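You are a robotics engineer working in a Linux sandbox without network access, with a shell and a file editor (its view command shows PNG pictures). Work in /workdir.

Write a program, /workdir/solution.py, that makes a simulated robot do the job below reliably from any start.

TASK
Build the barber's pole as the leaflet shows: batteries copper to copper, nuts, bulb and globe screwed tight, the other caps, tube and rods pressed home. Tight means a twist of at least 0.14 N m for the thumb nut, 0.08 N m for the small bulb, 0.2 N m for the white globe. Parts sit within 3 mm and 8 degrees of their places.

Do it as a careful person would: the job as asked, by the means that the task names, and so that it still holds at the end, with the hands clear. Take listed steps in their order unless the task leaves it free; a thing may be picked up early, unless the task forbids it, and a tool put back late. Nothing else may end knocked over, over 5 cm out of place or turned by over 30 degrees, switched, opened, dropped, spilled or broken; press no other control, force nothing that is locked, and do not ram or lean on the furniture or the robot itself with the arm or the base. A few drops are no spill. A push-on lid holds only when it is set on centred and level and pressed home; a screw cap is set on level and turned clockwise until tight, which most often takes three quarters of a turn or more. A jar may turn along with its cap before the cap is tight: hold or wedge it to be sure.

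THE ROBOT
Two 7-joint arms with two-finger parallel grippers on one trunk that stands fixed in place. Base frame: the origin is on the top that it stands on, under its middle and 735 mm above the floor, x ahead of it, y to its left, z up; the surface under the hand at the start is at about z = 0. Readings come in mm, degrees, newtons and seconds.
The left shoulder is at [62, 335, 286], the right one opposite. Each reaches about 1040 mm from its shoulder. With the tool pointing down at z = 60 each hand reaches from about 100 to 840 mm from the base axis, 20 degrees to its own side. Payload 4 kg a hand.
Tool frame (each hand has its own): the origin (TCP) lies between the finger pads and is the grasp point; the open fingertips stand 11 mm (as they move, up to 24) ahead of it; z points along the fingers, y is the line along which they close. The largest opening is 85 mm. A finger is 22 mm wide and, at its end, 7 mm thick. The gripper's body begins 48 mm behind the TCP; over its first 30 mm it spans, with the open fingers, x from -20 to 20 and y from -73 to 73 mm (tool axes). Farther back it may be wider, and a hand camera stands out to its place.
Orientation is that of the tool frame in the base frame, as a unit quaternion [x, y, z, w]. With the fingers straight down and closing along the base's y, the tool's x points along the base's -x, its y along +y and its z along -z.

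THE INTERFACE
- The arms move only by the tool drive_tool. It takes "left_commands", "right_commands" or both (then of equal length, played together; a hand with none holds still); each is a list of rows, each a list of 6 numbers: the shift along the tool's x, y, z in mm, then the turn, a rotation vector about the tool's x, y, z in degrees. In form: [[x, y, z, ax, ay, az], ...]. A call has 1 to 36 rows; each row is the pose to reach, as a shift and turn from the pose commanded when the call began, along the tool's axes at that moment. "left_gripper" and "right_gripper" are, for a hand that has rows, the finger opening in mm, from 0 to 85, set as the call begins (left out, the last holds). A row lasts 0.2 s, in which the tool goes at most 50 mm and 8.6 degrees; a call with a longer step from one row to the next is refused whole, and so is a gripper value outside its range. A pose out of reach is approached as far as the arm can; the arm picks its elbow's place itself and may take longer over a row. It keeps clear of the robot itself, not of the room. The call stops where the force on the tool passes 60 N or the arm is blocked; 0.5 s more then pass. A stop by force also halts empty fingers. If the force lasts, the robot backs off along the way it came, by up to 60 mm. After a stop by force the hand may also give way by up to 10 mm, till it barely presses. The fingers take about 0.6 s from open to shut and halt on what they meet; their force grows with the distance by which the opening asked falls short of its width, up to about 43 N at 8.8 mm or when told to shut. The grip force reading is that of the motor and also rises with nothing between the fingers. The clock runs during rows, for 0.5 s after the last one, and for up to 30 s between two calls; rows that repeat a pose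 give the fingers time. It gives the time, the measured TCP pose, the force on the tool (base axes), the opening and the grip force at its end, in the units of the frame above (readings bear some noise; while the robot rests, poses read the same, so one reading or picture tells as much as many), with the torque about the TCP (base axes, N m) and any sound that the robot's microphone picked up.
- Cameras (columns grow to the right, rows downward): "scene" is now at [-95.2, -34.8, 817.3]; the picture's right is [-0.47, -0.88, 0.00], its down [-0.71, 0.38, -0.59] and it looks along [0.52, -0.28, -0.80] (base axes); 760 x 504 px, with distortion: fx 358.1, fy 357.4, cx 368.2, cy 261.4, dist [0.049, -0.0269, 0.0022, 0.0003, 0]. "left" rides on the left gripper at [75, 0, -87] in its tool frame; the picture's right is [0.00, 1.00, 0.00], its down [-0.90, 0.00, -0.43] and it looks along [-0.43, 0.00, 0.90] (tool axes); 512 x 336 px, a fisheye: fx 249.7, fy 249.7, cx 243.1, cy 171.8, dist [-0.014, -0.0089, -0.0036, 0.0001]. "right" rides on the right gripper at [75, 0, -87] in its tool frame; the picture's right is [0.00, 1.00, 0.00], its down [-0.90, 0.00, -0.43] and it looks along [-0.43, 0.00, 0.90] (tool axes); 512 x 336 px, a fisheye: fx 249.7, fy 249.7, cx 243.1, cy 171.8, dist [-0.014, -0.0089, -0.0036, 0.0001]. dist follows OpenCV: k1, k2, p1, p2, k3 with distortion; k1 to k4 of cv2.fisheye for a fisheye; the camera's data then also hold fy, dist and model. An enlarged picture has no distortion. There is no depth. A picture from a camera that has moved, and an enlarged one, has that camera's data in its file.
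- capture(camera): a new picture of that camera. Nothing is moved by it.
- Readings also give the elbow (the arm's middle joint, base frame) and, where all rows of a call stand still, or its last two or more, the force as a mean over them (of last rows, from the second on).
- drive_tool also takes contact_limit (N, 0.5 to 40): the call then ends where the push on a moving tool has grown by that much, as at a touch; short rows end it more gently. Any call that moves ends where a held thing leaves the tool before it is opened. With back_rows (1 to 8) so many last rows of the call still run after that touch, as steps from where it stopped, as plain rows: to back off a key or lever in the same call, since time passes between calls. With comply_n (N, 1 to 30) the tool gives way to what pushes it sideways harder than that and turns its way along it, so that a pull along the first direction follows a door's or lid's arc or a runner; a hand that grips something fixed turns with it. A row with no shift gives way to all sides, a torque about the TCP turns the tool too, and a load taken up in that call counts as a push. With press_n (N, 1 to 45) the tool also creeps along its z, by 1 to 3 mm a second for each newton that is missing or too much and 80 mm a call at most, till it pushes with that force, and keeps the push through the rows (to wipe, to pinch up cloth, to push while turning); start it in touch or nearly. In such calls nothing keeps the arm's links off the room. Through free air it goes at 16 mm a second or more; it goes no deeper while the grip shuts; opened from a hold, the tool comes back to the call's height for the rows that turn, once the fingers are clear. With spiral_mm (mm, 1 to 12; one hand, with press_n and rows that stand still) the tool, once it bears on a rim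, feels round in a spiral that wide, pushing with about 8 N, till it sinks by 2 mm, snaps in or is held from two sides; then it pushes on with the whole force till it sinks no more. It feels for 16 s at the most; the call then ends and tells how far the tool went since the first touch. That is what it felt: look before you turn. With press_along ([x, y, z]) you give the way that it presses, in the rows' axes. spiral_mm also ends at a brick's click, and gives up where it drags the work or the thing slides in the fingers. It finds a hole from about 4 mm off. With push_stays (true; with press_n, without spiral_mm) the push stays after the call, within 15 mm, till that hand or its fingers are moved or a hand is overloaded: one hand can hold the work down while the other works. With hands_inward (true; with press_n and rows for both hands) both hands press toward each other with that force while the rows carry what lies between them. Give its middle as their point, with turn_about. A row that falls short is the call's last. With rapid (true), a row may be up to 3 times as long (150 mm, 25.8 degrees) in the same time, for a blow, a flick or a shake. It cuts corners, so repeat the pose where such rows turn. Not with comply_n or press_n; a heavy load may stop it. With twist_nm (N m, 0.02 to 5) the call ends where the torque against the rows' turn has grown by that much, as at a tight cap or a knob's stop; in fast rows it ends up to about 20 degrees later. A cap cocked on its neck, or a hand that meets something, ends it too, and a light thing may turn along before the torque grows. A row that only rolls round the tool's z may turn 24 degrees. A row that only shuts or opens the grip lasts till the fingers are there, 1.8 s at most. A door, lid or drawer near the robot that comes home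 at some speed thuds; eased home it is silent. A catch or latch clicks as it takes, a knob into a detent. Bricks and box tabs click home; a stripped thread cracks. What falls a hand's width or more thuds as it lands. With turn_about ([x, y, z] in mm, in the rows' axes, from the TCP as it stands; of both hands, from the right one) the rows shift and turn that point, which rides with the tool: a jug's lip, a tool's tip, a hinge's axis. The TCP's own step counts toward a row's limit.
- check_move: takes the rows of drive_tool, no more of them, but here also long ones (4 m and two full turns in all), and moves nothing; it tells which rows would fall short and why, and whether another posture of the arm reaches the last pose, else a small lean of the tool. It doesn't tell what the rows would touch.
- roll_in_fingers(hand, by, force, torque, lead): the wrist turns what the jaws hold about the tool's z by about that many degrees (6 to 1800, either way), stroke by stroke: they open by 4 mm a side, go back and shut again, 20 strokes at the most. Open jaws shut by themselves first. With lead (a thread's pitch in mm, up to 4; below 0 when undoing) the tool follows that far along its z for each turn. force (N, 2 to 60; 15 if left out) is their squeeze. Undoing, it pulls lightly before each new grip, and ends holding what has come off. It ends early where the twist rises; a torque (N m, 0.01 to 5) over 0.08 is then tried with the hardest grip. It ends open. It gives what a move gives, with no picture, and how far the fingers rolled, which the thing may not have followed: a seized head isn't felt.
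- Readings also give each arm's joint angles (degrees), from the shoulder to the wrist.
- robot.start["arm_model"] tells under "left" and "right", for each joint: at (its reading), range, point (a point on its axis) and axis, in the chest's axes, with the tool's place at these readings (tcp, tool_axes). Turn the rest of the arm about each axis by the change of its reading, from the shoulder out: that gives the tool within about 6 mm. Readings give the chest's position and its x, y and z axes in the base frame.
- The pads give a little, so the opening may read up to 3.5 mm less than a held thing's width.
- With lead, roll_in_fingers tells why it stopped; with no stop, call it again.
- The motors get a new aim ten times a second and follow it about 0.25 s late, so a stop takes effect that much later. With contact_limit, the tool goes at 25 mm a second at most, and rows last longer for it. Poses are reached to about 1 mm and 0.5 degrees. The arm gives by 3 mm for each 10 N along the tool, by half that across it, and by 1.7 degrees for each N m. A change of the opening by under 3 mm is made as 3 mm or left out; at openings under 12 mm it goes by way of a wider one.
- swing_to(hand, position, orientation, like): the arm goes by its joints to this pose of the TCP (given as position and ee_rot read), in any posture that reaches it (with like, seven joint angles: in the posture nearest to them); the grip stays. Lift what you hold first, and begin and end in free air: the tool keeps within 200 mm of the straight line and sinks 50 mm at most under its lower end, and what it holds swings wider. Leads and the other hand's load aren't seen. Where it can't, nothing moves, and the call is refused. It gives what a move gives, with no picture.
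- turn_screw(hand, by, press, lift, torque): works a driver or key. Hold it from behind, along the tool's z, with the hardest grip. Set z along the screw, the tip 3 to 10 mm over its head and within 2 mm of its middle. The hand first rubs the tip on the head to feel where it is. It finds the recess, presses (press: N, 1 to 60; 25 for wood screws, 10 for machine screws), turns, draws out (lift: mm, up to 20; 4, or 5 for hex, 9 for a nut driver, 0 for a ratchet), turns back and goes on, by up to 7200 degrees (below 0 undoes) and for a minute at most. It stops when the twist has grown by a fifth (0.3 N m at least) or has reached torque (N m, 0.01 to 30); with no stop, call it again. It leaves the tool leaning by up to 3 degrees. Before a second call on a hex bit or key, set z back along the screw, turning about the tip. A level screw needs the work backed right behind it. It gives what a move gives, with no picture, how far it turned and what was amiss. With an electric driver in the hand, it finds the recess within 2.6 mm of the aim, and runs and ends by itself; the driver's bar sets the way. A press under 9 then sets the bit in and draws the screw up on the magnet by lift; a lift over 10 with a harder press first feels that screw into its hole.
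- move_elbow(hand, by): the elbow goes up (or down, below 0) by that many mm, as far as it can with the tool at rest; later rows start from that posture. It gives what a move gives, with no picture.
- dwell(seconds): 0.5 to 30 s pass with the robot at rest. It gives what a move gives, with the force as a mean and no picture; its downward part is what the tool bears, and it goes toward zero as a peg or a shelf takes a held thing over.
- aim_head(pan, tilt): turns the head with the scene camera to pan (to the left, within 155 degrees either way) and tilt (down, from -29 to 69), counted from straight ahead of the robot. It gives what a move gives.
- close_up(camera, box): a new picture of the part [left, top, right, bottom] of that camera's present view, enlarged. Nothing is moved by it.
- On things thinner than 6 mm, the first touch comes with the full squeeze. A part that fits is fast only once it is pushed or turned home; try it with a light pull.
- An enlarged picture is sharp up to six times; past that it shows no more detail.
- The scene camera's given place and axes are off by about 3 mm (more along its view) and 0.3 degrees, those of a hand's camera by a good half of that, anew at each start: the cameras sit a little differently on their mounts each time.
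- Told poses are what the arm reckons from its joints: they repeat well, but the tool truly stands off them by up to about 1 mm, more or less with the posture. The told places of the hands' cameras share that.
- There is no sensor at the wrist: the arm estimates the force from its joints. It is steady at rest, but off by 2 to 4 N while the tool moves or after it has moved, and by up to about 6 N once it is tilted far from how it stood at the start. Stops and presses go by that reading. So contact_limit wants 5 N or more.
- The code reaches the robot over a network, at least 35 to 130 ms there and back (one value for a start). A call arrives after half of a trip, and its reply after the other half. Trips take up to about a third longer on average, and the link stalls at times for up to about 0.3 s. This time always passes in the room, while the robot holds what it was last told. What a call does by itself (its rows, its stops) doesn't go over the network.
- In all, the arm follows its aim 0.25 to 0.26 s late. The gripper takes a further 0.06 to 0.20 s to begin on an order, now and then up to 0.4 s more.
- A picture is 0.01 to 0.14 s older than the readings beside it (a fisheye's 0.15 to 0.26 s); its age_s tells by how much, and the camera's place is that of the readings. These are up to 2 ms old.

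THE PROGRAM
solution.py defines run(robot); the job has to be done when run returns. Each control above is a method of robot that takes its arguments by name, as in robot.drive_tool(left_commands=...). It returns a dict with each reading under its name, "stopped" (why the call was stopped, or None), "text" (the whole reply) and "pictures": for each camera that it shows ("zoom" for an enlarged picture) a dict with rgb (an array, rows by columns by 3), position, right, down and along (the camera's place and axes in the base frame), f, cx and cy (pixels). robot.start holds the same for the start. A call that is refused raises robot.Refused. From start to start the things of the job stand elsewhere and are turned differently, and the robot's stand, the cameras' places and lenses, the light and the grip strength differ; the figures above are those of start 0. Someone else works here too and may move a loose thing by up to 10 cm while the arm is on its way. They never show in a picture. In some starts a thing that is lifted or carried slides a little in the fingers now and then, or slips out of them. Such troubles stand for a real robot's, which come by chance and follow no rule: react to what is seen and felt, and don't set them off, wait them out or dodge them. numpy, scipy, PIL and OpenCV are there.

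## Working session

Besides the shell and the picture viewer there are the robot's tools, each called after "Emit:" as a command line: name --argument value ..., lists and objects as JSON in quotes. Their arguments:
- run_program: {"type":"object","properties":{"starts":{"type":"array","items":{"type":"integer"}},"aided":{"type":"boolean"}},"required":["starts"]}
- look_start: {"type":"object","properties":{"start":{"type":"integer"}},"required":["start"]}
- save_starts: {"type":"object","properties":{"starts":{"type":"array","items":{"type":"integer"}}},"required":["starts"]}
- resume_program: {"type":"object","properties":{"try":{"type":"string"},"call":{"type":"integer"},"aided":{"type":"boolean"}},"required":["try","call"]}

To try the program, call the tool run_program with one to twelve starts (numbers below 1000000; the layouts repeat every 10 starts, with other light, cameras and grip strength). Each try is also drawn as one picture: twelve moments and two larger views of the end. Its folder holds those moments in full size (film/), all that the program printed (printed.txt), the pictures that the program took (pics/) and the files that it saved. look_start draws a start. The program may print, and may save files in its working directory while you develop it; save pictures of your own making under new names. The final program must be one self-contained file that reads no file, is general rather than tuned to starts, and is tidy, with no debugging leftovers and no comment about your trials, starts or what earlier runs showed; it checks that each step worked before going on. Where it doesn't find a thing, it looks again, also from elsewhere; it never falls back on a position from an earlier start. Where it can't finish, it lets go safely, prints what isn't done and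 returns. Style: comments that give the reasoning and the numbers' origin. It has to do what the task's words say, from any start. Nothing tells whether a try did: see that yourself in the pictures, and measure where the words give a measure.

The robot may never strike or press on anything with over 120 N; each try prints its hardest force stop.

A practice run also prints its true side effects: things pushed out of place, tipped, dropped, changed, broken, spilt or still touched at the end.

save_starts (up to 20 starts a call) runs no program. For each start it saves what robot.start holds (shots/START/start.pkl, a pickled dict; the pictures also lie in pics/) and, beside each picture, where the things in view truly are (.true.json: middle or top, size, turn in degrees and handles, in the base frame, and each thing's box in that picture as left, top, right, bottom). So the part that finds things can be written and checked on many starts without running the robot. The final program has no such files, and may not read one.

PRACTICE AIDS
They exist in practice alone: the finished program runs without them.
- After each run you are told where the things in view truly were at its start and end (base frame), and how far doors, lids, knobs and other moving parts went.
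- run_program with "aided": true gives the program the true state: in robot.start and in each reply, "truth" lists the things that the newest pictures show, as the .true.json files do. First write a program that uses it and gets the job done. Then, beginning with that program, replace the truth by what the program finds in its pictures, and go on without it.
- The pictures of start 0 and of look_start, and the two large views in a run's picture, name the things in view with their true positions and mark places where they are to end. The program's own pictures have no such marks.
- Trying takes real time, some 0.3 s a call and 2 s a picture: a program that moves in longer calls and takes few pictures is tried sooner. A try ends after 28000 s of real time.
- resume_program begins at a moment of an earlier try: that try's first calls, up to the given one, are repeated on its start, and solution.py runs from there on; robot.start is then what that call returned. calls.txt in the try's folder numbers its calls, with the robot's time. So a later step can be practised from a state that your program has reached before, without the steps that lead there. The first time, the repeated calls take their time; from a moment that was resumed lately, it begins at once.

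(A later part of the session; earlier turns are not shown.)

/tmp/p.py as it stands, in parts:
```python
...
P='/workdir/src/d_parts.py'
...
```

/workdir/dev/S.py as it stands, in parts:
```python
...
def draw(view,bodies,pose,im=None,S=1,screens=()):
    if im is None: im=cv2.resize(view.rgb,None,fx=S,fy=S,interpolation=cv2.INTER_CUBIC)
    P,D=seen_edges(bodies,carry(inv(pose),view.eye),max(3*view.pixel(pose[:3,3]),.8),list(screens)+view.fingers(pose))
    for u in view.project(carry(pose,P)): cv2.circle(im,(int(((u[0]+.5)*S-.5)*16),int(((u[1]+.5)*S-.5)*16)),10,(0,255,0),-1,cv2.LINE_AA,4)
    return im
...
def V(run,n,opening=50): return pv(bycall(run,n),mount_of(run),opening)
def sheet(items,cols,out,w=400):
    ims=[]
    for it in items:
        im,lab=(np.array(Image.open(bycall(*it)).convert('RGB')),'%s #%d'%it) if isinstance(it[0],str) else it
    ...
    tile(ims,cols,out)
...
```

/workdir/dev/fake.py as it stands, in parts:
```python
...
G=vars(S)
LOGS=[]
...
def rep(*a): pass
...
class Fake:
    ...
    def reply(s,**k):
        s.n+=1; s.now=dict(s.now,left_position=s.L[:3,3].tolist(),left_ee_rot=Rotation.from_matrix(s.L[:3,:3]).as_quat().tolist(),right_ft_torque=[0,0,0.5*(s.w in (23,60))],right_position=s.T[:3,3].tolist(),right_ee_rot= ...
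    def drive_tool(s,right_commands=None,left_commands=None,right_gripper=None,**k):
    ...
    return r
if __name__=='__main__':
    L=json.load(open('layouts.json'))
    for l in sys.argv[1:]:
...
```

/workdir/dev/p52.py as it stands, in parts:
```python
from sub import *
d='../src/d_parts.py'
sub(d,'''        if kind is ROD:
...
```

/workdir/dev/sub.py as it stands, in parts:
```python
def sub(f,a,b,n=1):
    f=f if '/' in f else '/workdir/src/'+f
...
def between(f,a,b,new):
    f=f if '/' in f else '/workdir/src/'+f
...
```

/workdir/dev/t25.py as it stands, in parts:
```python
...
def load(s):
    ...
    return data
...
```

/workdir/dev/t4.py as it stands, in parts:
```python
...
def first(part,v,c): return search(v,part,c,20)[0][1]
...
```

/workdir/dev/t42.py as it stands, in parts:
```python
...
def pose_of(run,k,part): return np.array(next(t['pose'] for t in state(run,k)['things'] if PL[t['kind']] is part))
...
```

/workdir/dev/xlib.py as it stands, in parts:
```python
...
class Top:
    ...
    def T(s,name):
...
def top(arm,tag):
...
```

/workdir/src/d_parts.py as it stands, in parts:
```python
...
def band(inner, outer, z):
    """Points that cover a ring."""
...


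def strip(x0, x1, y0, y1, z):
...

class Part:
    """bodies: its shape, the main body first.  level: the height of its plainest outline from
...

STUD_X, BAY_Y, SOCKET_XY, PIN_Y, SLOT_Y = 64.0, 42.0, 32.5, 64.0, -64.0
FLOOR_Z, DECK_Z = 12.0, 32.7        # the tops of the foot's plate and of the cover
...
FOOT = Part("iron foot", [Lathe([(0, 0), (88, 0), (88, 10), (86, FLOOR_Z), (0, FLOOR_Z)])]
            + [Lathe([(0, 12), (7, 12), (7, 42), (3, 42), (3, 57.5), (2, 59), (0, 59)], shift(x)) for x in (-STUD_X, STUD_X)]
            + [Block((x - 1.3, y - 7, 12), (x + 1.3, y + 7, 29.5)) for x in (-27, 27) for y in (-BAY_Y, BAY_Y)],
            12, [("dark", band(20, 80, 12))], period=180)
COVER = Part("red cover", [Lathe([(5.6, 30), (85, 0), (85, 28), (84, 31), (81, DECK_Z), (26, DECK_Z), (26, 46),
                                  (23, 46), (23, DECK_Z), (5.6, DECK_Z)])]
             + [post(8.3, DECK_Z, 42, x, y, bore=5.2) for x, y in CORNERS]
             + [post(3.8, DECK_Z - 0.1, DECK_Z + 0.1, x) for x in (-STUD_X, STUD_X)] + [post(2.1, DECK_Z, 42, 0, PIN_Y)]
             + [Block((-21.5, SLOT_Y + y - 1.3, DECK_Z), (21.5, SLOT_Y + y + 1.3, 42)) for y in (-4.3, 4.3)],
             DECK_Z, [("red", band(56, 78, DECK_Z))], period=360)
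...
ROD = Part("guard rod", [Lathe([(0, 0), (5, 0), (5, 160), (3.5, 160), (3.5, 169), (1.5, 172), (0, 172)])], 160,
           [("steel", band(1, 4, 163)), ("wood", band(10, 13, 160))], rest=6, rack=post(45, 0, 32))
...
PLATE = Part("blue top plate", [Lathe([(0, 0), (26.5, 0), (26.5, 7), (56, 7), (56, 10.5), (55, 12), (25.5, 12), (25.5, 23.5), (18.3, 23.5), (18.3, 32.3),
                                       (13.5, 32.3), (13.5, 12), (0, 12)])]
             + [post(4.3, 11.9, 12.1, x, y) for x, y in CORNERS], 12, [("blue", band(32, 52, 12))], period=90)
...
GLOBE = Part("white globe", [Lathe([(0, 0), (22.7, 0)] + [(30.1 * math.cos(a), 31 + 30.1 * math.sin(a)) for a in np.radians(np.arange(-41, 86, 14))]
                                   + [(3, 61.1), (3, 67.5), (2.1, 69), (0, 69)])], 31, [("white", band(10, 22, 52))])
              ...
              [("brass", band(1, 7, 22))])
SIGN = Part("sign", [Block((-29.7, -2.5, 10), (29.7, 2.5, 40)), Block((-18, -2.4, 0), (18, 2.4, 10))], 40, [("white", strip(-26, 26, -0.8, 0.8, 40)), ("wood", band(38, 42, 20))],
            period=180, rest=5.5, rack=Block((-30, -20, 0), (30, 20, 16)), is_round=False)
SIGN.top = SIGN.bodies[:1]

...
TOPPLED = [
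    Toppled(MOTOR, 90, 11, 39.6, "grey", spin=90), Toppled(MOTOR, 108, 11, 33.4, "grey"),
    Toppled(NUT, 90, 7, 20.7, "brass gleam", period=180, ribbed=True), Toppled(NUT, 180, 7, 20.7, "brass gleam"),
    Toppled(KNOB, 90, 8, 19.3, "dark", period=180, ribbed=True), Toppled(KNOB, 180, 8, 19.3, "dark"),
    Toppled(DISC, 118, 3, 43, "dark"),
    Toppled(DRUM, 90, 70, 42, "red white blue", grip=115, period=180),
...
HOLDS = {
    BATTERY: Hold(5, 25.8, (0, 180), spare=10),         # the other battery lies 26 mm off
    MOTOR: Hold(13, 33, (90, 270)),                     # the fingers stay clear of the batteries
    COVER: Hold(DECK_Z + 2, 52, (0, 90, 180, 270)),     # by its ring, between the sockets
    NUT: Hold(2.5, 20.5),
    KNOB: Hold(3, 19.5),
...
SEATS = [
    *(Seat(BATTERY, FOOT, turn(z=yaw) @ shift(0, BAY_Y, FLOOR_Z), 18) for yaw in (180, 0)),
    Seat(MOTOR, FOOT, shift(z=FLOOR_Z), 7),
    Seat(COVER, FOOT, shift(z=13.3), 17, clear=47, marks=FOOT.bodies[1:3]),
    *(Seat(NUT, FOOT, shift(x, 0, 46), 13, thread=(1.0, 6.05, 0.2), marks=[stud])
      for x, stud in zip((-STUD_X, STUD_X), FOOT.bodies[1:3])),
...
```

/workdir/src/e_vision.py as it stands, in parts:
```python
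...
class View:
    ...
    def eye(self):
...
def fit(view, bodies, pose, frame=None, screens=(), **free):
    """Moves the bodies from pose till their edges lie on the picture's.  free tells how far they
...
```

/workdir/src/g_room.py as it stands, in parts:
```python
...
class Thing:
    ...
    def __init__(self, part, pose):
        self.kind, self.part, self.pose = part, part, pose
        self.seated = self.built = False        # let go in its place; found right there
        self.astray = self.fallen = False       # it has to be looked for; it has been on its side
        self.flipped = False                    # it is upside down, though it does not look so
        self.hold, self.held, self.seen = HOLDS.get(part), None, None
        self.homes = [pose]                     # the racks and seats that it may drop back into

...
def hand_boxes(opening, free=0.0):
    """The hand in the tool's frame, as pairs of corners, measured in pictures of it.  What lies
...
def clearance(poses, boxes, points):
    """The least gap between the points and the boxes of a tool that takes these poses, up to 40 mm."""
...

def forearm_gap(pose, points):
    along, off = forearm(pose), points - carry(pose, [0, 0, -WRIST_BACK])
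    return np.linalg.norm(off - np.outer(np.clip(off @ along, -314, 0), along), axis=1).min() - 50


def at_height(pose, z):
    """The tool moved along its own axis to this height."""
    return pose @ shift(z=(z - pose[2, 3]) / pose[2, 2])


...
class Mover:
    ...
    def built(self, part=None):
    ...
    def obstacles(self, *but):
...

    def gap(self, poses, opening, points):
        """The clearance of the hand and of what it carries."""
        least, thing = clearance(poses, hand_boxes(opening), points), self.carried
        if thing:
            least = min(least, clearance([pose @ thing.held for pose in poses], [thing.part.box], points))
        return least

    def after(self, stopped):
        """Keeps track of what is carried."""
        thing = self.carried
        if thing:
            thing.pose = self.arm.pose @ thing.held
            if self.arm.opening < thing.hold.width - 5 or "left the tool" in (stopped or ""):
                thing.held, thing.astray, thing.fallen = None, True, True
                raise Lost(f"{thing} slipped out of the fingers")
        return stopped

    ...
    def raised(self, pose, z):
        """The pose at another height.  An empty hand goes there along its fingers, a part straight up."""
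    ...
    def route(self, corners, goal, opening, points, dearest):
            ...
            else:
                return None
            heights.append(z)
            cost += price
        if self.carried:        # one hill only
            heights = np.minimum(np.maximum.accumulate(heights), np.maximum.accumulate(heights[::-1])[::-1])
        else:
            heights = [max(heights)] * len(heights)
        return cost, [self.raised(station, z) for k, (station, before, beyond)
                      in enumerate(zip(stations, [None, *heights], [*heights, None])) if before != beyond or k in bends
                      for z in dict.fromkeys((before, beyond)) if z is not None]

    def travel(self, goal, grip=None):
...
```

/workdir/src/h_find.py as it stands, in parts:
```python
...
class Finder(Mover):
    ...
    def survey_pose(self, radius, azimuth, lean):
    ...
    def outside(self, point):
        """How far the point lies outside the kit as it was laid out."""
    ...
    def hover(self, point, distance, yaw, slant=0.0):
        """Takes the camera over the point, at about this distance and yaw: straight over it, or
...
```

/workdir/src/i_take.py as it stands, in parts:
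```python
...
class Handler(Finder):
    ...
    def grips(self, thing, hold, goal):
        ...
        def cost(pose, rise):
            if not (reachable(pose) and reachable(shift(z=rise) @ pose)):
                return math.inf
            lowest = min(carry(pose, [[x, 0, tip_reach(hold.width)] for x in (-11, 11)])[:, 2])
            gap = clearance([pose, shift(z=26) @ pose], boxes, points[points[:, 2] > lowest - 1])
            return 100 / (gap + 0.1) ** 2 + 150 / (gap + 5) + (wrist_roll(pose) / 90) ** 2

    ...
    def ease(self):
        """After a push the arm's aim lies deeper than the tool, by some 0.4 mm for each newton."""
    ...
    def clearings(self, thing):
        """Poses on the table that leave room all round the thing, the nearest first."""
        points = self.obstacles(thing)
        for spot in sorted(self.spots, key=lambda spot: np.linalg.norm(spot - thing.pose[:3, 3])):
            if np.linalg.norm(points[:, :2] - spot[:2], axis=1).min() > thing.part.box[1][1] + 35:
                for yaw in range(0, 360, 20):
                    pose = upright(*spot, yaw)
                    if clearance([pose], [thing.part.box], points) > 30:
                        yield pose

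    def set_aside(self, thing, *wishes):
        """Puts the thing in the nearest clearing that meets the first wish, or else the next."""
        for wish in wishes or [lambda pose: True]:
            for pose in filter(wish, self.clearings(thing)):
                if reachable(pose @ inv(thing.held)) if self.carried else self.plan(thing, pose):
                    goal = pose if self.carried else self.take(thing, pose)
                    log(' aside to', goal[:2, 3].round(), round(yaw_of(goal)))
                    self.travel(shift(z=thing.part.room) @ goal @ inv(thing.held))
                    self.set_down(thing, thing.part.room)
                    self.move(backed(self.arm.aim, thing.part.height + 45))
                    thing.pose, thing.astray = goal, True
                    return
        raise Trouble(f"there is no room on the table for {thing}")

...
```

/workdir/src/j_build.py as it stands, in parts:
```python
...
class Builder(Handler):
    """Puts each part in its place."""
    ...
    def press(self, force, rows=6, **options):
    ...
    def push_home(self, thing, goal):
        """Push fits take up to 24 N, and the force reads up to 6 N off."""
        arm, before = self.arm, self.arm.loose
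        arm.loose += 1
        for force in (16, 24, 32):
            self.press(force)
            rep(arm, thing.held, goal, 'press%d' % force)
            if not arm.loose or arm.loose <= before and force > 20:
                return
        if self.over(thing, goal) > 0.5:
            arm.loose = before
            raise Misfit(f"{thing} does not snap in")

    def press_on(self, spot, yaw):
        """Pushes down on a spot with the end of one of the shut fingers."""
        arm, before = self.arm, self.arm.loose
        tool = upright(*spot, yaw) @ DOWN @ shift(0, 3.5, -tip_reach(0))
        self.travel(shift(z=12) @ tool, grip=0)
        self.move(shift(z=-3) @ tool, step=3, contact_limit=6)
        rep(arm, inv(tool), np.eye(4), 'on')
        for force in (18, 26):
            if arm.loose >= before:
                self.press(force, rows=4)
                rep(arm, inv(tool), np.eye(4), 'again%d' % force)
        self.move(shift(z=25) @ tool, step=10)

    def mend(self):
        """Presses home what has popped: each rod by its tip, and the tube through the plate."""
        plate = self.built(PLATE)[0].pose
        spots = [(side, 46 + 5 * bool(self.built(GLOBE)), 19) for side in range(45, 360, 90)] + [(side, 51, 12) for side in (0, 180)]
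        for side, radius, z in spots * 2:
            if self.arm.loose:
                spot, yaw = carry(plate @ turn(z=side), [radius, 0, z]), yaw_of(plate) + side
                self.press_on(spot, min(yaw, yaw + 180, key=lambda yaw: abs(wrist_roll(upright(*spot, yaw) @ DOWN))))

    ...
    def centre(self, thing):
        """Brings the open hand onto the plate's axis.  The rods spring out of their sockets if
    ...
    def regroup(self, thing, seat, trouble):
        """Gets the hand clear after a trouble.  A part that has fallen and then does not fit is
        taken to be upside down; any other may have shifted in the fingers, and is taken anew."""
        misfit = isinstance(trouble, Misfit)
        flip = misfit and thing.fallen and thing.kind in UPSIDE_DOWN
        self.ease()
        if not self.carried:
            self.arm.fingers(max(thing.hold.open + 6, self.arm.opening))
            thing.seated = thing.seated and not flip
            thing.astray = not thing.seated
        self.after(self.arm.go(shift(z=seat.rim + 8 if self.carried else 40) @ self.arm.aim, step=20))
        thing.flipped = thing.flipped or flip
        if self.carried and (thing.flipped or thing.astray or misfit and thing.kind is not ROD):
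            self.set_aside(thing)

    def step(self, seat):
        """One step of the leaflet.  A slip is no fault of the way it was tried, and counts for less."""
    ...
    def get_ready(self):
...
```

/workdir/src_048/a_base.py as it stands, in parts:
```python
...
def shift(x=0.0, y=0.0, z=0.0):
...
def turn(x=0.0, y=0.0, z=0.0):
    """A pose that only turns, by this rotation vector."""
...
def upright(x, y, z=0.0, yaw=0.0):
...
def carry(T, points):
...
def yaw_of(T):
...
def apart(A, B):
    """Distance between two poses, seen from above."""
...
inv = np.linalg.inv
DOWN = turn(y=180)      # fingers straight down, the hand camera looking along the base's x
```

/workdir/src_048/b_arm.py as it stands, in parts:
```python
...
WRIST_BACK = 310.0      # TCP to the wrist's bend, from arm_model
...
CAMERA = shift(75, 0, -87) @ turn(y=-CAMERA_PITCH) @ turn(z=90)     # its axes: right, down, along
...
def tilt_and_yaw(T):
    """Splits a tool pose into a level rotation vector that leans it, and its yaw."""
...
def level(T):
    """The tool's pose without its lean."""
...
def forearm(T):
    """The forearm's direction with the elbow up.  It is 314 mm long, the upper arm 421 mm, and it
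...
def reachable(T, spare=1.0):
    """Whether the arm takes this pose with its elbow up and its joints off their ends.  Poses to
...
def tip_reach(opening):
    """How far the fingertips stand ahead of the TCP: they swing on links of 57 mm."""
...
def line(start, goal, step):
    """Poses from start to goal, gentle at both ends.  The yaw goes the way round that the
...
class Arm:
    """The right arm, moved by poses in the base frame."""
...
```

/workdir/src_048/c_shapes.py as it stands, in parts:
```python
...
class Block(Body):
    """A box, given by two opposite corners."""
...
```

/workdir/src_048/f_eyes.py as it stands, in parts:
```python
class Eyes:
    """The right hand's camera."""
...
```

View /tmp/a.png

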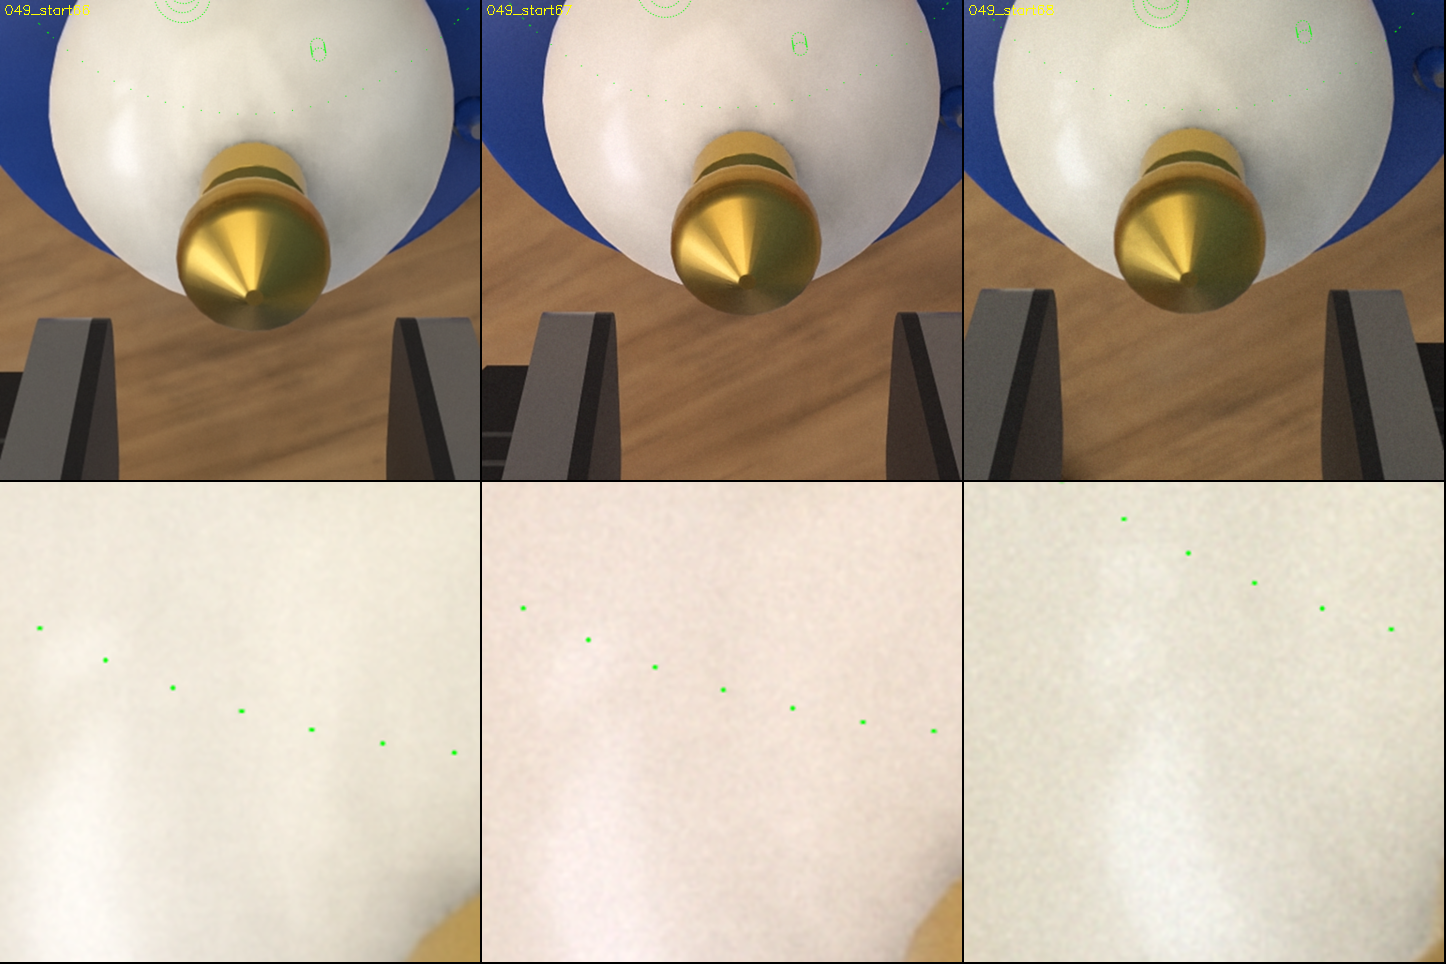

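```bash
cd /workdir/dev; sed -i 's/585),/587),/; s/620),/622),/; s/661))/663))/' t42.py; python t42.py; cd ..; awk '/HEARD pop #396/{p=1} /^== 15/{p=0} p' runs/049_start68/log.txt | cut -c1-140
```

```text
   HEARD pop #396
  eased #396 [-0.7 -0.5  0.4] F4  heard: pop
 inspect 0.68 [-0.1  0.1  0.3]  1
  travel 275 [275, 270] 254
 J  #400 452 -146 253 roll 74 swing -13 j 4 22 -28 91 11 69 53 e 218 -322 676 
  on #401 [-0.6  0.8 -1.2] F1  
  again18 #402 [ 1.3  1.2 -4.3] F19  
  again26 #403 [ 1.6  1.6 -4.8] F26  
SHORT [ -0.8  -1.  -13.8] []
  travel 267 [278, 278] 254
 J  #406 402 -195 254 roll -12 swing -4 j 10 12 -12 103 2 64 -24 e 146 -320 698 
  on #407 [ 1.8  2.1 -2.4] F6  
  again18 #408 [ 2.7  2.2 -3.3] F20  
  again26 #409 [ 3.5  2.3 -4.9] F28  
SHORT [ -1.   -0.8 -12.5] []
  travel 268 [278, 278] 254
 J  #412 451 -238 254 roll 86 swing -9 j -4 17 -22 97 7 66 69 e 183 -345 688 
  on #413 [ 1.3 -0.5 -2.9] F4  
  again18 #414 [ 2.3 -0.6 -4.9] F20  
  again26 #415 [ 3.6 -0.6 -7.5] F28  
SHORT [ -1.7  -0.1 -13.4] []
  travel 267 [278, 278] 254
 J  #418 494 -195 254 roll -8 swing -3 j 12 22 -6 87 2 69 -19 e 219 -298 673 
  on #419 [-0.2 -1.2 -3.2] F2  
  again18 #420 [ 3.2  0.3 -8.3] F19  
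  again26 #421 [ 4.1  0.9 -9.9] F28  
SHORT [ -1.2  -1.2 -15.9] []
  travel 267 [267, 263] 247
 J  #424 487 -159 248 roll 32 swing -8 j 11 24 -15 87 7 68 16 e 230 -302 670 
  on #425 [ 1.9  2.5 -2.4] F4  
  again18 #426 [ 4.6  2.8 -6.9] F17  
  again26 #427 [ 4.   2.6 -7.1] F26  heard: snap
SHORT [ -2.1  -1.7 -15.2] []
```

View /tmp/a.png

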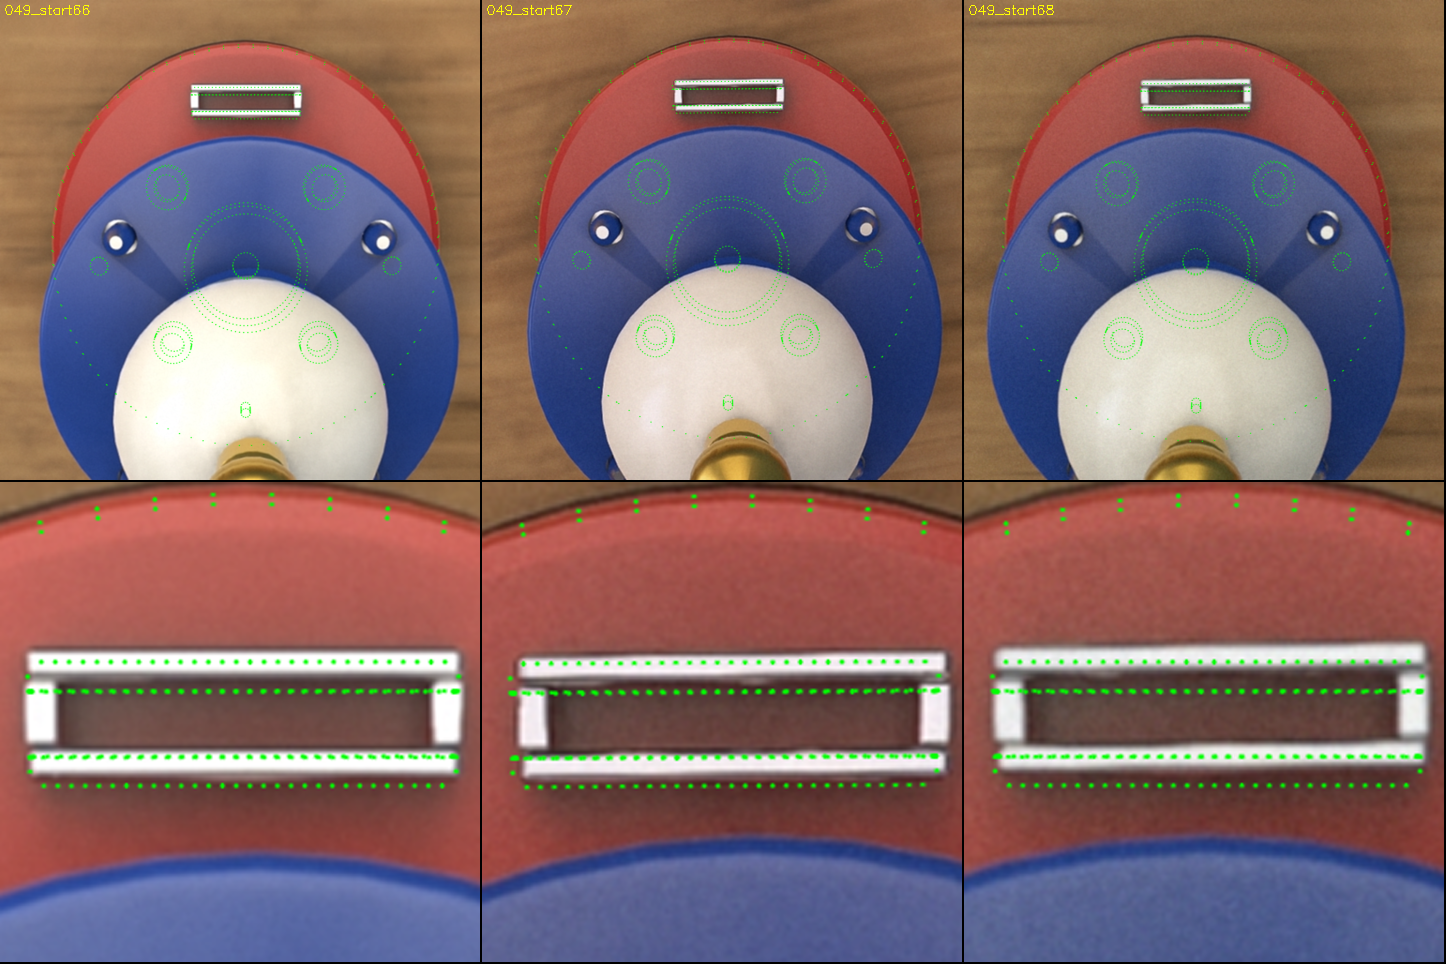

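```bash
cd /workdir/dev; cat > /tmp/ed3.py <<'EOF'
from sub import *
f='../src/d_parts.py'
sub(f,'64.0, 42.0, 32.5, 64.0, -64.0','64.0, 42.0, 32.5, 64.0, -65.0')
sub(f,'''             + [Block((-21.5, SLOT_Y + y - 1.3, DECK_Z), (21.5, SLOT_Y + y + 1.3, 42)) for y in (-4.3, 4.3)],''',
'''             + [Block((-21.5, SLOT_Y + y - 1.15, DECK_Z), (21.5, SLOT_Y + y + 1.15, 42)) for y in (-5, 5)]
             + [Block((x - 1.5, SLOT_Y - 3.1, DECK_Z), (x + 1.5, SLOT_Y + 3.1, 42)) for x in (-20.2, 20.2)],''')
sub(f,'''SIGN = Part("sign", [Block((-29.7, -2.5, 10), (29.7, 2.5, 40)), Block((-18, -2.4, 0), (18, 2.4, 10))], 40, [("white", strip(-26, 26, -0.8, 0.8, 40)), ("wood", band(38, 42, 20))],
''','''SIGN = Part("sign", [Block((inset - 29.7, -2.5 - inset / 50, 10 + inset), (29.7 - inset, 2.5 + inset / 50, 40 - inset))
                     for inset in (0, 0.9, 2.6)] + [Block((-18, -2.4, 0), (18, 2.4, 10))],      # the board, its red border, the tab
            40, [("white", strip(-26, 26, -0.8, 0.8, 40)), ("wood", band(38, 42, 20))],
''')
sub(f,'SIGN.top = SIGN.bodies[:1]','SIGN.top = SIGN.bodies[:3]')
EOF
PYTHONPATH=. python /tmp/ed3.py; cat > t43.py <<'EOF'
from t42 import *
ims=[]
for r,n in (('049_start66',587),('049_start67',622),('049_start68',663)):
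    v=V(r,n,26); C=pose_of(r,19,COVER); seat=SEATS[19]
    for dx,dy in ((0,0),(1,1),(-1,-1.5),(1.5,-1)):
        C2=shift(dx,dy)@C; at=C2@seat.place
        p,s=fit(v,seat.marks,C2,frame=at,x=3,y=3); print(r,'%.2f'%s,(inv(C)@p)[:2,3].round(2),end=' | ')
    print()
# the sign in the hand
for r,ns in (('049_start66',(594,599,602)),('049_start67',(629,634,637,687,691,694)),('049_start68',(670,675,678))):
    for n in ns:
        v=V(r,n,60); tool=v.tool; lean=np.linalg.norm(tilt_and_yaw(tool)[0])
        best=None
        for l in (32,-32):
            g=shift(z=20+11*math.sin(math.radians(32)))@turn(z=90)@DOWN@turn(y=l)@shift(z=-tip_reach(60)); P=tool@inv(g)
            if P[2,2]>0.99: break
        out=[]
        for reach in (4,11):
            p,s=fit(v,SIGN.top,P,frame=level(tool),y=1.5,z=reach); out.append('%.2f %s'%(s,(p-P)[:3,3].round(1)))
        print(r,n,out)
        if n in (594,599,634): ims.append((draw(v,SIGN.bodies,p,S=2),str(n)))
sheet(ims,3,'/tmp/a.png',640)
EOF
python t43.py
```

```text
049_start66 0.50 [-0.06 -0.25] | 049_start66 0.50 [-0.06 -0.26] | 049_start66 0.50 [-0.06 -0.26] | 049_start66 0.50 [-0.06 -0.26] | 
049_start67 0.51 [-0.91 -0.08] | 049_start67 0.51 [-0.92 -0.07] | 049_start67 0.51 [-0.94 -0.07] | 049_start67 0.51 [-0.89 -0.03] | 
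049_start68 0.47 [-0.34 -0.75] | 049_start68 0.47 [-0.32 -0.78] | 049_start68 0.50 [-0.4  -0.61] | 049_start68 0.47 [-0.36 -0.73] | 
049_start66 594 ['0.70 [-0.1  0.1  0.2]', '0.70 [-0.1  0.1  0.2]']
049_start66 599 ['0.71 [-0.1  0.1  0.2]', '0.71 [-0.1  0.1  0.2]']
049_start66 602 ['0.69 [-0.1  0.1  0.1]', '0.69 [-0.1  0.1  0.1]']
049_start67 629 ['0.68 [-0.   0.  -3.1]', '0.66 [ 0.2 -0.6 -3.1]']
049_start67 634 ['0.64 [ 0.  -0.1 -3. ]', '0.64 [ 0.  -0.1 -3. ]']
049_start67 637 ['0.64 [ 0.1 -0.1 -3. ]', '0.64 [ 0.1 -0.1 -3. ]']
049_start67 687 ['0.69 [ 0.1 -0.1 -0.8]', '0.69 [ 0.1 -0.1 -0.8]']
049_start67 691 ['0.71 [ 0.1 -0.1 -0.8]', '0.70 [ 0.1 -0.1 -0.8]']
049_start67 694 ['0.70 [ 0.1 -0.1 -0.8]', '0.70 [ 0.1 -0.1 -0.8]']
049_start68 670 ['0.73 [-0.1  0.1 -0.4]', '0.73 [-0.1  0.1 -0.4]']
049_start68 675 ['0.71 [-0.1  0.1 -0.5]', '0.71 [-0.1  0.1 -0.5]']
049_start68 678 ['0.70 [-0.1  0.1 -0.5]', '0.70 [-0.1  0.1 -0.5]']
```

View /tmp/a.png

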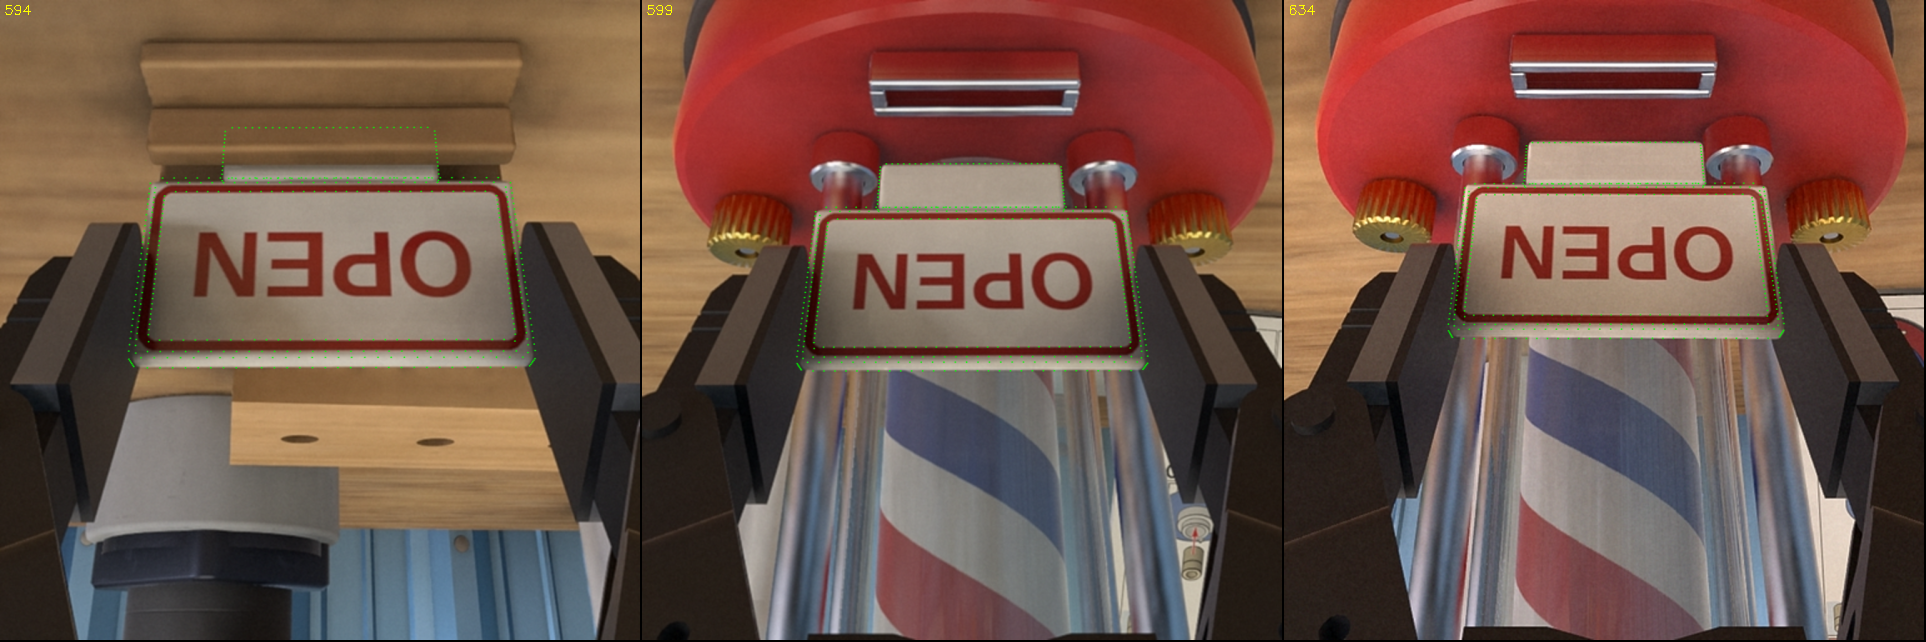

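```bash
cd /workdir/dev; cat > /tmp/ed4.py <<'EOF'
from sub import *
f='../src/g_room.py'
between(f,'def forearm_gap(','def at_height','''def forearm_gap(pose, points):
    """The forearm is 100 mm thick."""
    along, off = forearm(pose), points - carry(pose, [0, 0, -WRIST_BACK])
    return np.linalg.norm(off - np.outer(np.clip(off @ along, -314, 0), along), axis=1).min(initial=90) - 50


''')
between(f,'    def gap(self','    def after(self','''    def gap(self, poses, opening, points):
        """The clearance of the hand, of what it carries, and of the forearm over the pole's top."""
        least, thing = clearance(poses, hand_boxes(opening), points), self.carried
        if thing:
            least = min(least, clearance([pose @ thing.held for pose in poses], [thing.part.box], points))
        return min(least, self.headroom(poses[-1]))

    def headroom(self, pose):
        return min((forearm_gap(pose, carry(thing.pose, thing.part.cloud)) for thing in self.built()
                    if thing.pose[2, 3] > 190 and reachable(pose, 0)), default=40.0)

''')
sub(f,'''        return cost, [self.raised(station, z) for k, (station, before, beyond)
                      in enumerate(zip(stations, [None, *heights], [*heights, None])) if before != beyond or k in bends
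                      for z in dict.fromkeys((before, beyond)) if z is not None]
''','''        way = [self.raised(station, z) for k, (station, before, beyond)
               in enumerate(zip(stations, [None, *heights], [*heights, None])) if before != beyond or k in bends
               for z in dict.fromkeys((before, beyond)) if z is not None]
        # Under the plate's rim, higher up is not always freer: go over it all once more.
        legs = zip([self.arm.aim] + way, way + [goal], [first] + [3] * (len(way) - 1) + [last])
        if all(self.gap(line(here, there, 14), opening, points) >= min(enough, 3) - 1 for here, there, enough in legs):
            return cost, way
        return None
''')
sub(f,'self.hold, self.held, self.seen = HOLDS.get(part), None, None','self.hold, self.held, self.seen = HOLDS.get(part), None, None\n        self.misfits = 0')
f='../src/i_take.py'
sub(f,'gap = clearance([pose, shift(z=26) @ pose], boxes, points[points[:, 2] > lowest - 1])','gap = min(clearance([pose, shift(z=26) @ pose], boxes, points[points[:, 2] > lowest - 1]), max(self.headroom(pose), 0))')
sub(f,'''                for yaw in range(0, 360, 20):
                    pose = upright(*spot, yaw)''','''                for turned in sorted(range(-160, 181, 20), key=abs):
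                    pose = upright(*spot, yaw_of(thing.pose) + turned)''')
sub(f,'"""Poses on the table that leave room all round the thing, the nearest first."""','"""Poses on the table that leave room all round the thing, the nearest and least turned first."""')
f='../src/j_build.py'
sub(f,'''            self.press(force)
            rep(arm, thing.held, goal, 'press%d' % force)
''','''            self.press(force)
            rep(arm, thing.held, goal, 'press%d' % force)
            self.ease()     # it may pop out again as the arm straightens
''')
sub(f,'''"""Presses home what has popped: each rod by its tip, and the tube through the plate."""''','''"""Presses home what has popped: the plate and the tube under it, then each rod by its tip."""''')
sub(f,'spots = [(side, 46 + 5 * bool(self.built(GLOBE)), 19) for side in range(45, 360, 90)] + [(side, 51, 12) for side in (0, 180)]','spots = [(side, 51, 12) for side in (0, 180)] + [(side, 46 + 5 * bool(self.built(GLOBE)), 19) for side in range(45, 360, 90)]')
sub(f,'''                rep(arm, inv(tool), np.eye(4), 'again%d' % force)
''','''                rep(arm, inv(tool), np.eye(4), 'again%d' % force)
        self.ease()
''')
sub(f,'''any other may have shifted in the fingers, and is taken anew."""
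        misfit = isinstance(trouble, Misfit)
''','''any other may have shifted in the fingers, and the second time is taken anew."""
        misfit = isinstance(trouble, Misfit)
        thing.misfits += misfit
''')
sub(f,'misfit and thing.kind is not ROD','misfit and thing.misfits == 2 and thing.kind is not ROD')
EOF
PYTHONPATH=. python /tmp/ed4.py; (python fake.py 0 1 2 3 4 > /tmp/f1.txt 2>&1 & python fake.py 5 6 7 8 9 > /tmp/f2.txt 2>&1; wait); cat /tmp/f1.txt /tmp/f2.txt | grep -v '^    ' | cut -c1-200
```

```text
0 cpu 33 sim 1168 calls 447 {'3': 6, '4': 6, '5': 6, '9': 0, '10': 4, '11': 8, '12': 8, '13': 8, '16': 7, '17': 0, '19': 0, 'mend': 5, 'mend unreach': 1}
1 cpu 35 sim 1171 calls 446 {'3': 6, '4': 6, '5': 6, '9': 0, '10': 1, '11': 8, '12': 8, '13': 8, '16': 7, '17': 0, '19': 0, 'mend': 5, 'mend unreach': 1}
2 cpu 34 sim 1182 calls 450 {'3': 6, '4': 6, '5': 6, '9': 0, '12': 8, '13': 8, '16': 7, '17': 0, '19': 0, 'mend': 5, 'mend unreach': 1}
3 cpu 30 sim 1171 calls 446 {'3': 6, '4': 6, '5': 6, '9': 0, '10': 4, '11': 8, '12': 8, '13': 8, '16': 7, '17': 0, '19': 0, 'mend': 5, 'mend unreach': 1}
4 cpu 30 sim 1180 calls 447 {'3': 6, '4': 6, '5': 6, '9': 0, '10': 1, '11': 8, '12': 8, '13': 8, '16': 7, '17': 0, '19': 0, 'mend': 5, 'mend unreach': 1}
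5 cpu 36 sim 1169 calls 447 {'1': 0, '3': 6, '4': 6, '5': 6, '9': 0, '10': 7, '12': 8, '13': 8, '16': 7, '17': 0, '19': 0, 'mend': 5, 'mend unreach': 1}
6 cpu 33 sim 1187 calls 450 {'3': 6, '4': 6, '5': 6, '9': 0, '10': 4, '11': 8, '12': 8, '13': 8, '16': 7, '17': 0, '19': 0, 'mend': 5, 'mend unreach': 1}
7 cpu 30 sim 1179 calls 456 {'3': 6, '4': 6, '5': 6, '9': 0, '10': 8, '11': 8, '12': 8, '13': 8, '16': 7, '17': 0, '19': 0, 'mend': 5, 'mend unreach': 1}
8 cpu 33 sim 1175 calls 447 {'3': 6, '4': 6, '5': 6, '9': 0, '10': 7, '13': 8, '16': 7, '17': 0, '19': 0, 'mend': 5, 'mend unreach': 1}
9 cpu 32 sim 1180 calls 449 {'3': 6, '4': 6, '5': 6, '9': 0, '10': 7, '13': 8, '16': 7, '17': 0, '19': 0, 'mend': 5, 'mend unreach': 1}
```

```bash
cd /workdir/dev; cat > t44.py <<'EOF'
"""fake drops at each step: does the recovery's planning get through?"""
from fake import *
import fake, traceback
def drive(s,right_commands=None,right_gripper=None,**k):
    r=ORIG(s,right_commands=right_commands,right_gripper=right_gripper,**k)
    if right_gripper is not None:
        for t in s.b.things:
            if t.hold and not t.built:
                pose=s.T@t.held if t.held is not None else t.pose
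                for p in ([t.hold.along,0,t.hold.tips],getattr(t.part,'grip',[0,0,1e4])):
                    if np.linalg.norm(carry(pose,p)-carry(s.T,[0,0,tip_reach(t.hold.width)]))<16: s.w=max(s.w,t.hold.width)
        r['right_grip_width']=s.w
    return r
ORIG=Fake.drive_tool; Fake.drive_tool=drive
def main(layout,seed,steps):
    rng=np.random.default_rng(seed); lay=json.load(open('layouts.json'))[str(layout)]
    G.update(fit=lambda v,b,p,**k:(p,.9),fit_mount=lambda v,b,p:(CAMERA,p))
    Eyes.picture=lambda s,p,h:V((s.arm.pose@CAMERA)[:3,3])
    G['search']=lambda v,part,centre,radius,rest,count=4:[(0.9,upright(x,y,part.rest,w)) for n,x,y,w in lay if n==part.name and math.hypot(x-centre[0],y-centre[1])<radius]
    Arm.lift_elbow=lambda s: None
    r=Fake(layout); b=Builder(r); r.b=b; b.get_ready()
    G['search']=lambda v,part,centre,radius,rest,count=4:[(0.9,t.pose) for t in b.things if t.part is part and np.linalg.norm(t.pose[:2,3]-centre)<radius]
    b.find=lambda t: b.hover(carry(t.pose,[0,0,t.part.level]),175+t.kind.radius,tilt_and_yaw(b.arm.aim)[1])
    foot=b.built(FOOT)[0].pose; out=[]
    for k,seat in enumerate(SEATS):
        r.label='%d'%k
        t=min((t for t in b.things if t.kind is seat.part and not t.built),key=lambda t:apart(t.pose,foot))
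        if k in steps:
            lies=[p for p in TOPPLED if p.kind is t.kind and p.tilt<180] or [t.kind]
            part=lies[rng.integers(len(lies))]; P=b.obstacles(t); home=t.pose
            for _ in range(300):
                s=rng.uniform(0,1); xy=(1-s)*home[:2,3]+s*foot[:2,3]+rng.normal(0,25+t.kind.height*.35,2); pose=upright(*xy,0,rng.uniform(-180,180))
                if clearance([pose],[part.box],P)>0.5 and not any(o.part in (FOOT,COVER,PLATE) and o is not t and apart(o.pose,pose)<o.part.radius for o in b.things) and b.outside(pose[:3,3])<60: break
            t.part,t.pose,t.astray,t.fallen=part,pose,True,True; g=clearance([pose],[part.box],P)
        n0=len(LOGS); t0=r.t; c0=time.process_time()
        try:
            b.step(seat); res='ok'
        except Trouble as x:
            res='FAIL'
            t.part,t.held,t.astray,t.pose=t.kind,None,False,b.built(seat.support)[0].pose@seat.place; t.built=t.seated=True; r.T=b.survey_pose(*b.SURVEY[1]); b.arm.now=r.reply(); b.arm.aim=b.arm.pose
        if k in steps:
            L=LOGS[n0:]; tr=[l[8:50] for l in L if l.startswith('TROUBLE')]
            tight=[l.strip()[:90] for l in L if 'UNREACH' in l or 'TIGHT' in l and float(l.split()[1])<2 and t.part.name not in l and k not in (9,17)]
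            if res!='ok' or tr or tight or '-v' in sys.argv: out.append('L%d s%d k%d %s t%d at %s y%.0f gap %.0f: %s aside%d sim %.0f cpu %.0f %s %s'%(layout,seed,k,t.kind.name,part.tilt,pose[:2,3].round(),yaw_of(pose),g,res,sum('aside to' in l for l in L),r.t-t0,time.process_time()-c0,tr[:2],tight[:1]))
    return out
if __name__=='__main__':
    import io
    from multiprocessing import Pool
    def one(a):
        with contextlib.redirect_stdout(io.StringIO()):
            try: return main(*a,range(20))
            except Exception: return [str(a)+traceback.format_exc()[-700:]]
    for o in Pool(2).imap(one,[(int(s)%10,int(s)) for s in sys.argv[1:] if s!='-v']): print('\n'.join(o),flush=True)
EOF
time timeout 560 python t44.py 0 1 2 3 4 5
```

```text
L0 s0 k0 battery t0 at [ 534. -306.] y82 gap 1: FAIL aside0 sim 14 cpu 5 ['there is no room on the table for the batt', 'there is no room on the table for the batt'] []
L0 s0 k4 thumb nut t90 at [ 556. -313.] y27 gap 32: FAIL aside0 sim 41 cpu 2 ['the fingers did not get hold of the thumb ', 'the fingers did not get hold of the thumb '] []
L0 s0 k5 thumb nut t90 at [ 640. -286.] y-125 gap 40: FAIL aside7 sim 351 cpu 25 ['the thumb nut slides over the thread [ 397', 'the thumb nut slides over the thread [ 397'] []
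L0 s0 k10 guard rod t90 at [314. -57.] y70 gap 9: ok aside1 sim 92 cpu 14 [] ["TIGHT 1.1 [ 396. -244.  218.] w 19 False ['clear tube']"]
L0 s0 k19 sign t90 at [ 399. -130.] y-131 gap 2: FAIL aside0 sim 83 cpu 6 ['the fingers did not get hold of the sign [', 'the fingers did not get hold of the sign ['] []
L1 s1 k4 thumb nut t90 at [ 609. -291.] y138 gap 40: FAIL aside7 sim 313 cpu 8 ['the thumb nut slides over the thread [ 483', 'the thumb nut slides over the thread [ 483'] []
L1 s1 k5 thumb nut t90 at [ 604. -327.] y-158 gap 40: FAIL aside7 sim 330 cpu 24 ['the thumb nut slides over the thread [ 385', 'the thumb nut slides over the thread [ 385'] []
L1 s1 k10 guard rod t90 at [ 374. -169.] y31 gap 5: FAIL aside0 sim 14 cpu 256 ['there is no room on the table for the guar', 'there is no room on the table for the guar'] []
L1 s1 k11 guard rod t90 at [ 427. -386.] y-159 gap 4: ok aside1 sim 72 cpu 5 [] ['TIGHT 0.0 [ 427. -386.   50.] w 10 True []']
L1 s1 k19 sign t90 at [238.   2.] y-29 gap 2: FAIL aside0 sim 38 cpu 21 ['the fingers did not get hold of the sign [', 'the fingers did not get hold of the sign ['] []
L2 s2 k4 thumb nut t90 at [ 527. -162.] y-127 gap 19: FAIL aside7 sim 314 cpu 7 ['the thumb nut slides over the thread [ 457', 'the thumb nut slides over the thread [ 457'] []
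L2 s2 k5 thumb nut t90 at [ 600. -219.] y41 gap 40: FAIL aside7 sim 336 cpu 7 ['the thumb nut slides over the thread [ 378', 'the thumb nut slides over the thread [ 378'] []
L2 s2 k19 sign t90 at [221.  15.] y116 gap 40: FAIL aside27 sim 454 cpu 11 ['the sign does not stay on its feet [ 583. ', 'the sign does not stay on its feet [ 583. '] []
L3 s3 k4 thumb nut t90 at [ 594. -217.] y-73 gap 29: FAIL aside7 sim 317 cpu 8 ['the thumb nut slides over the thread [ 452', 'the thumb nut slides over the thread [ 452'] []
L3 s3 k5 thumb nut t90 at [ 569. -206.] y75 gap 40: FAIL aside6 sim 333 cpu 26 ['the thumb nut slides over the thread [ 364', 'the thumb nut slides over the thread [ 364'] []
L3 s3 k6 switch cap t90 at [339.  33.] y13 gap 1: FAIL aside0 sim 15 cpu 174 ['there is no room on the table for the swit', 'there is no room on the table for the swit'] []
L3 s3 k19 sign t90 at [ 326. -117.] y-31 gap 8: FAIL aside27 sim 468 cpu 26 ['the sign does not stay on its feet [ 576. ', 'the sign does not stay on its feet [ 576. '] []
real	9m20.016s
user	0m0.719s
sys	0m0.222s
```

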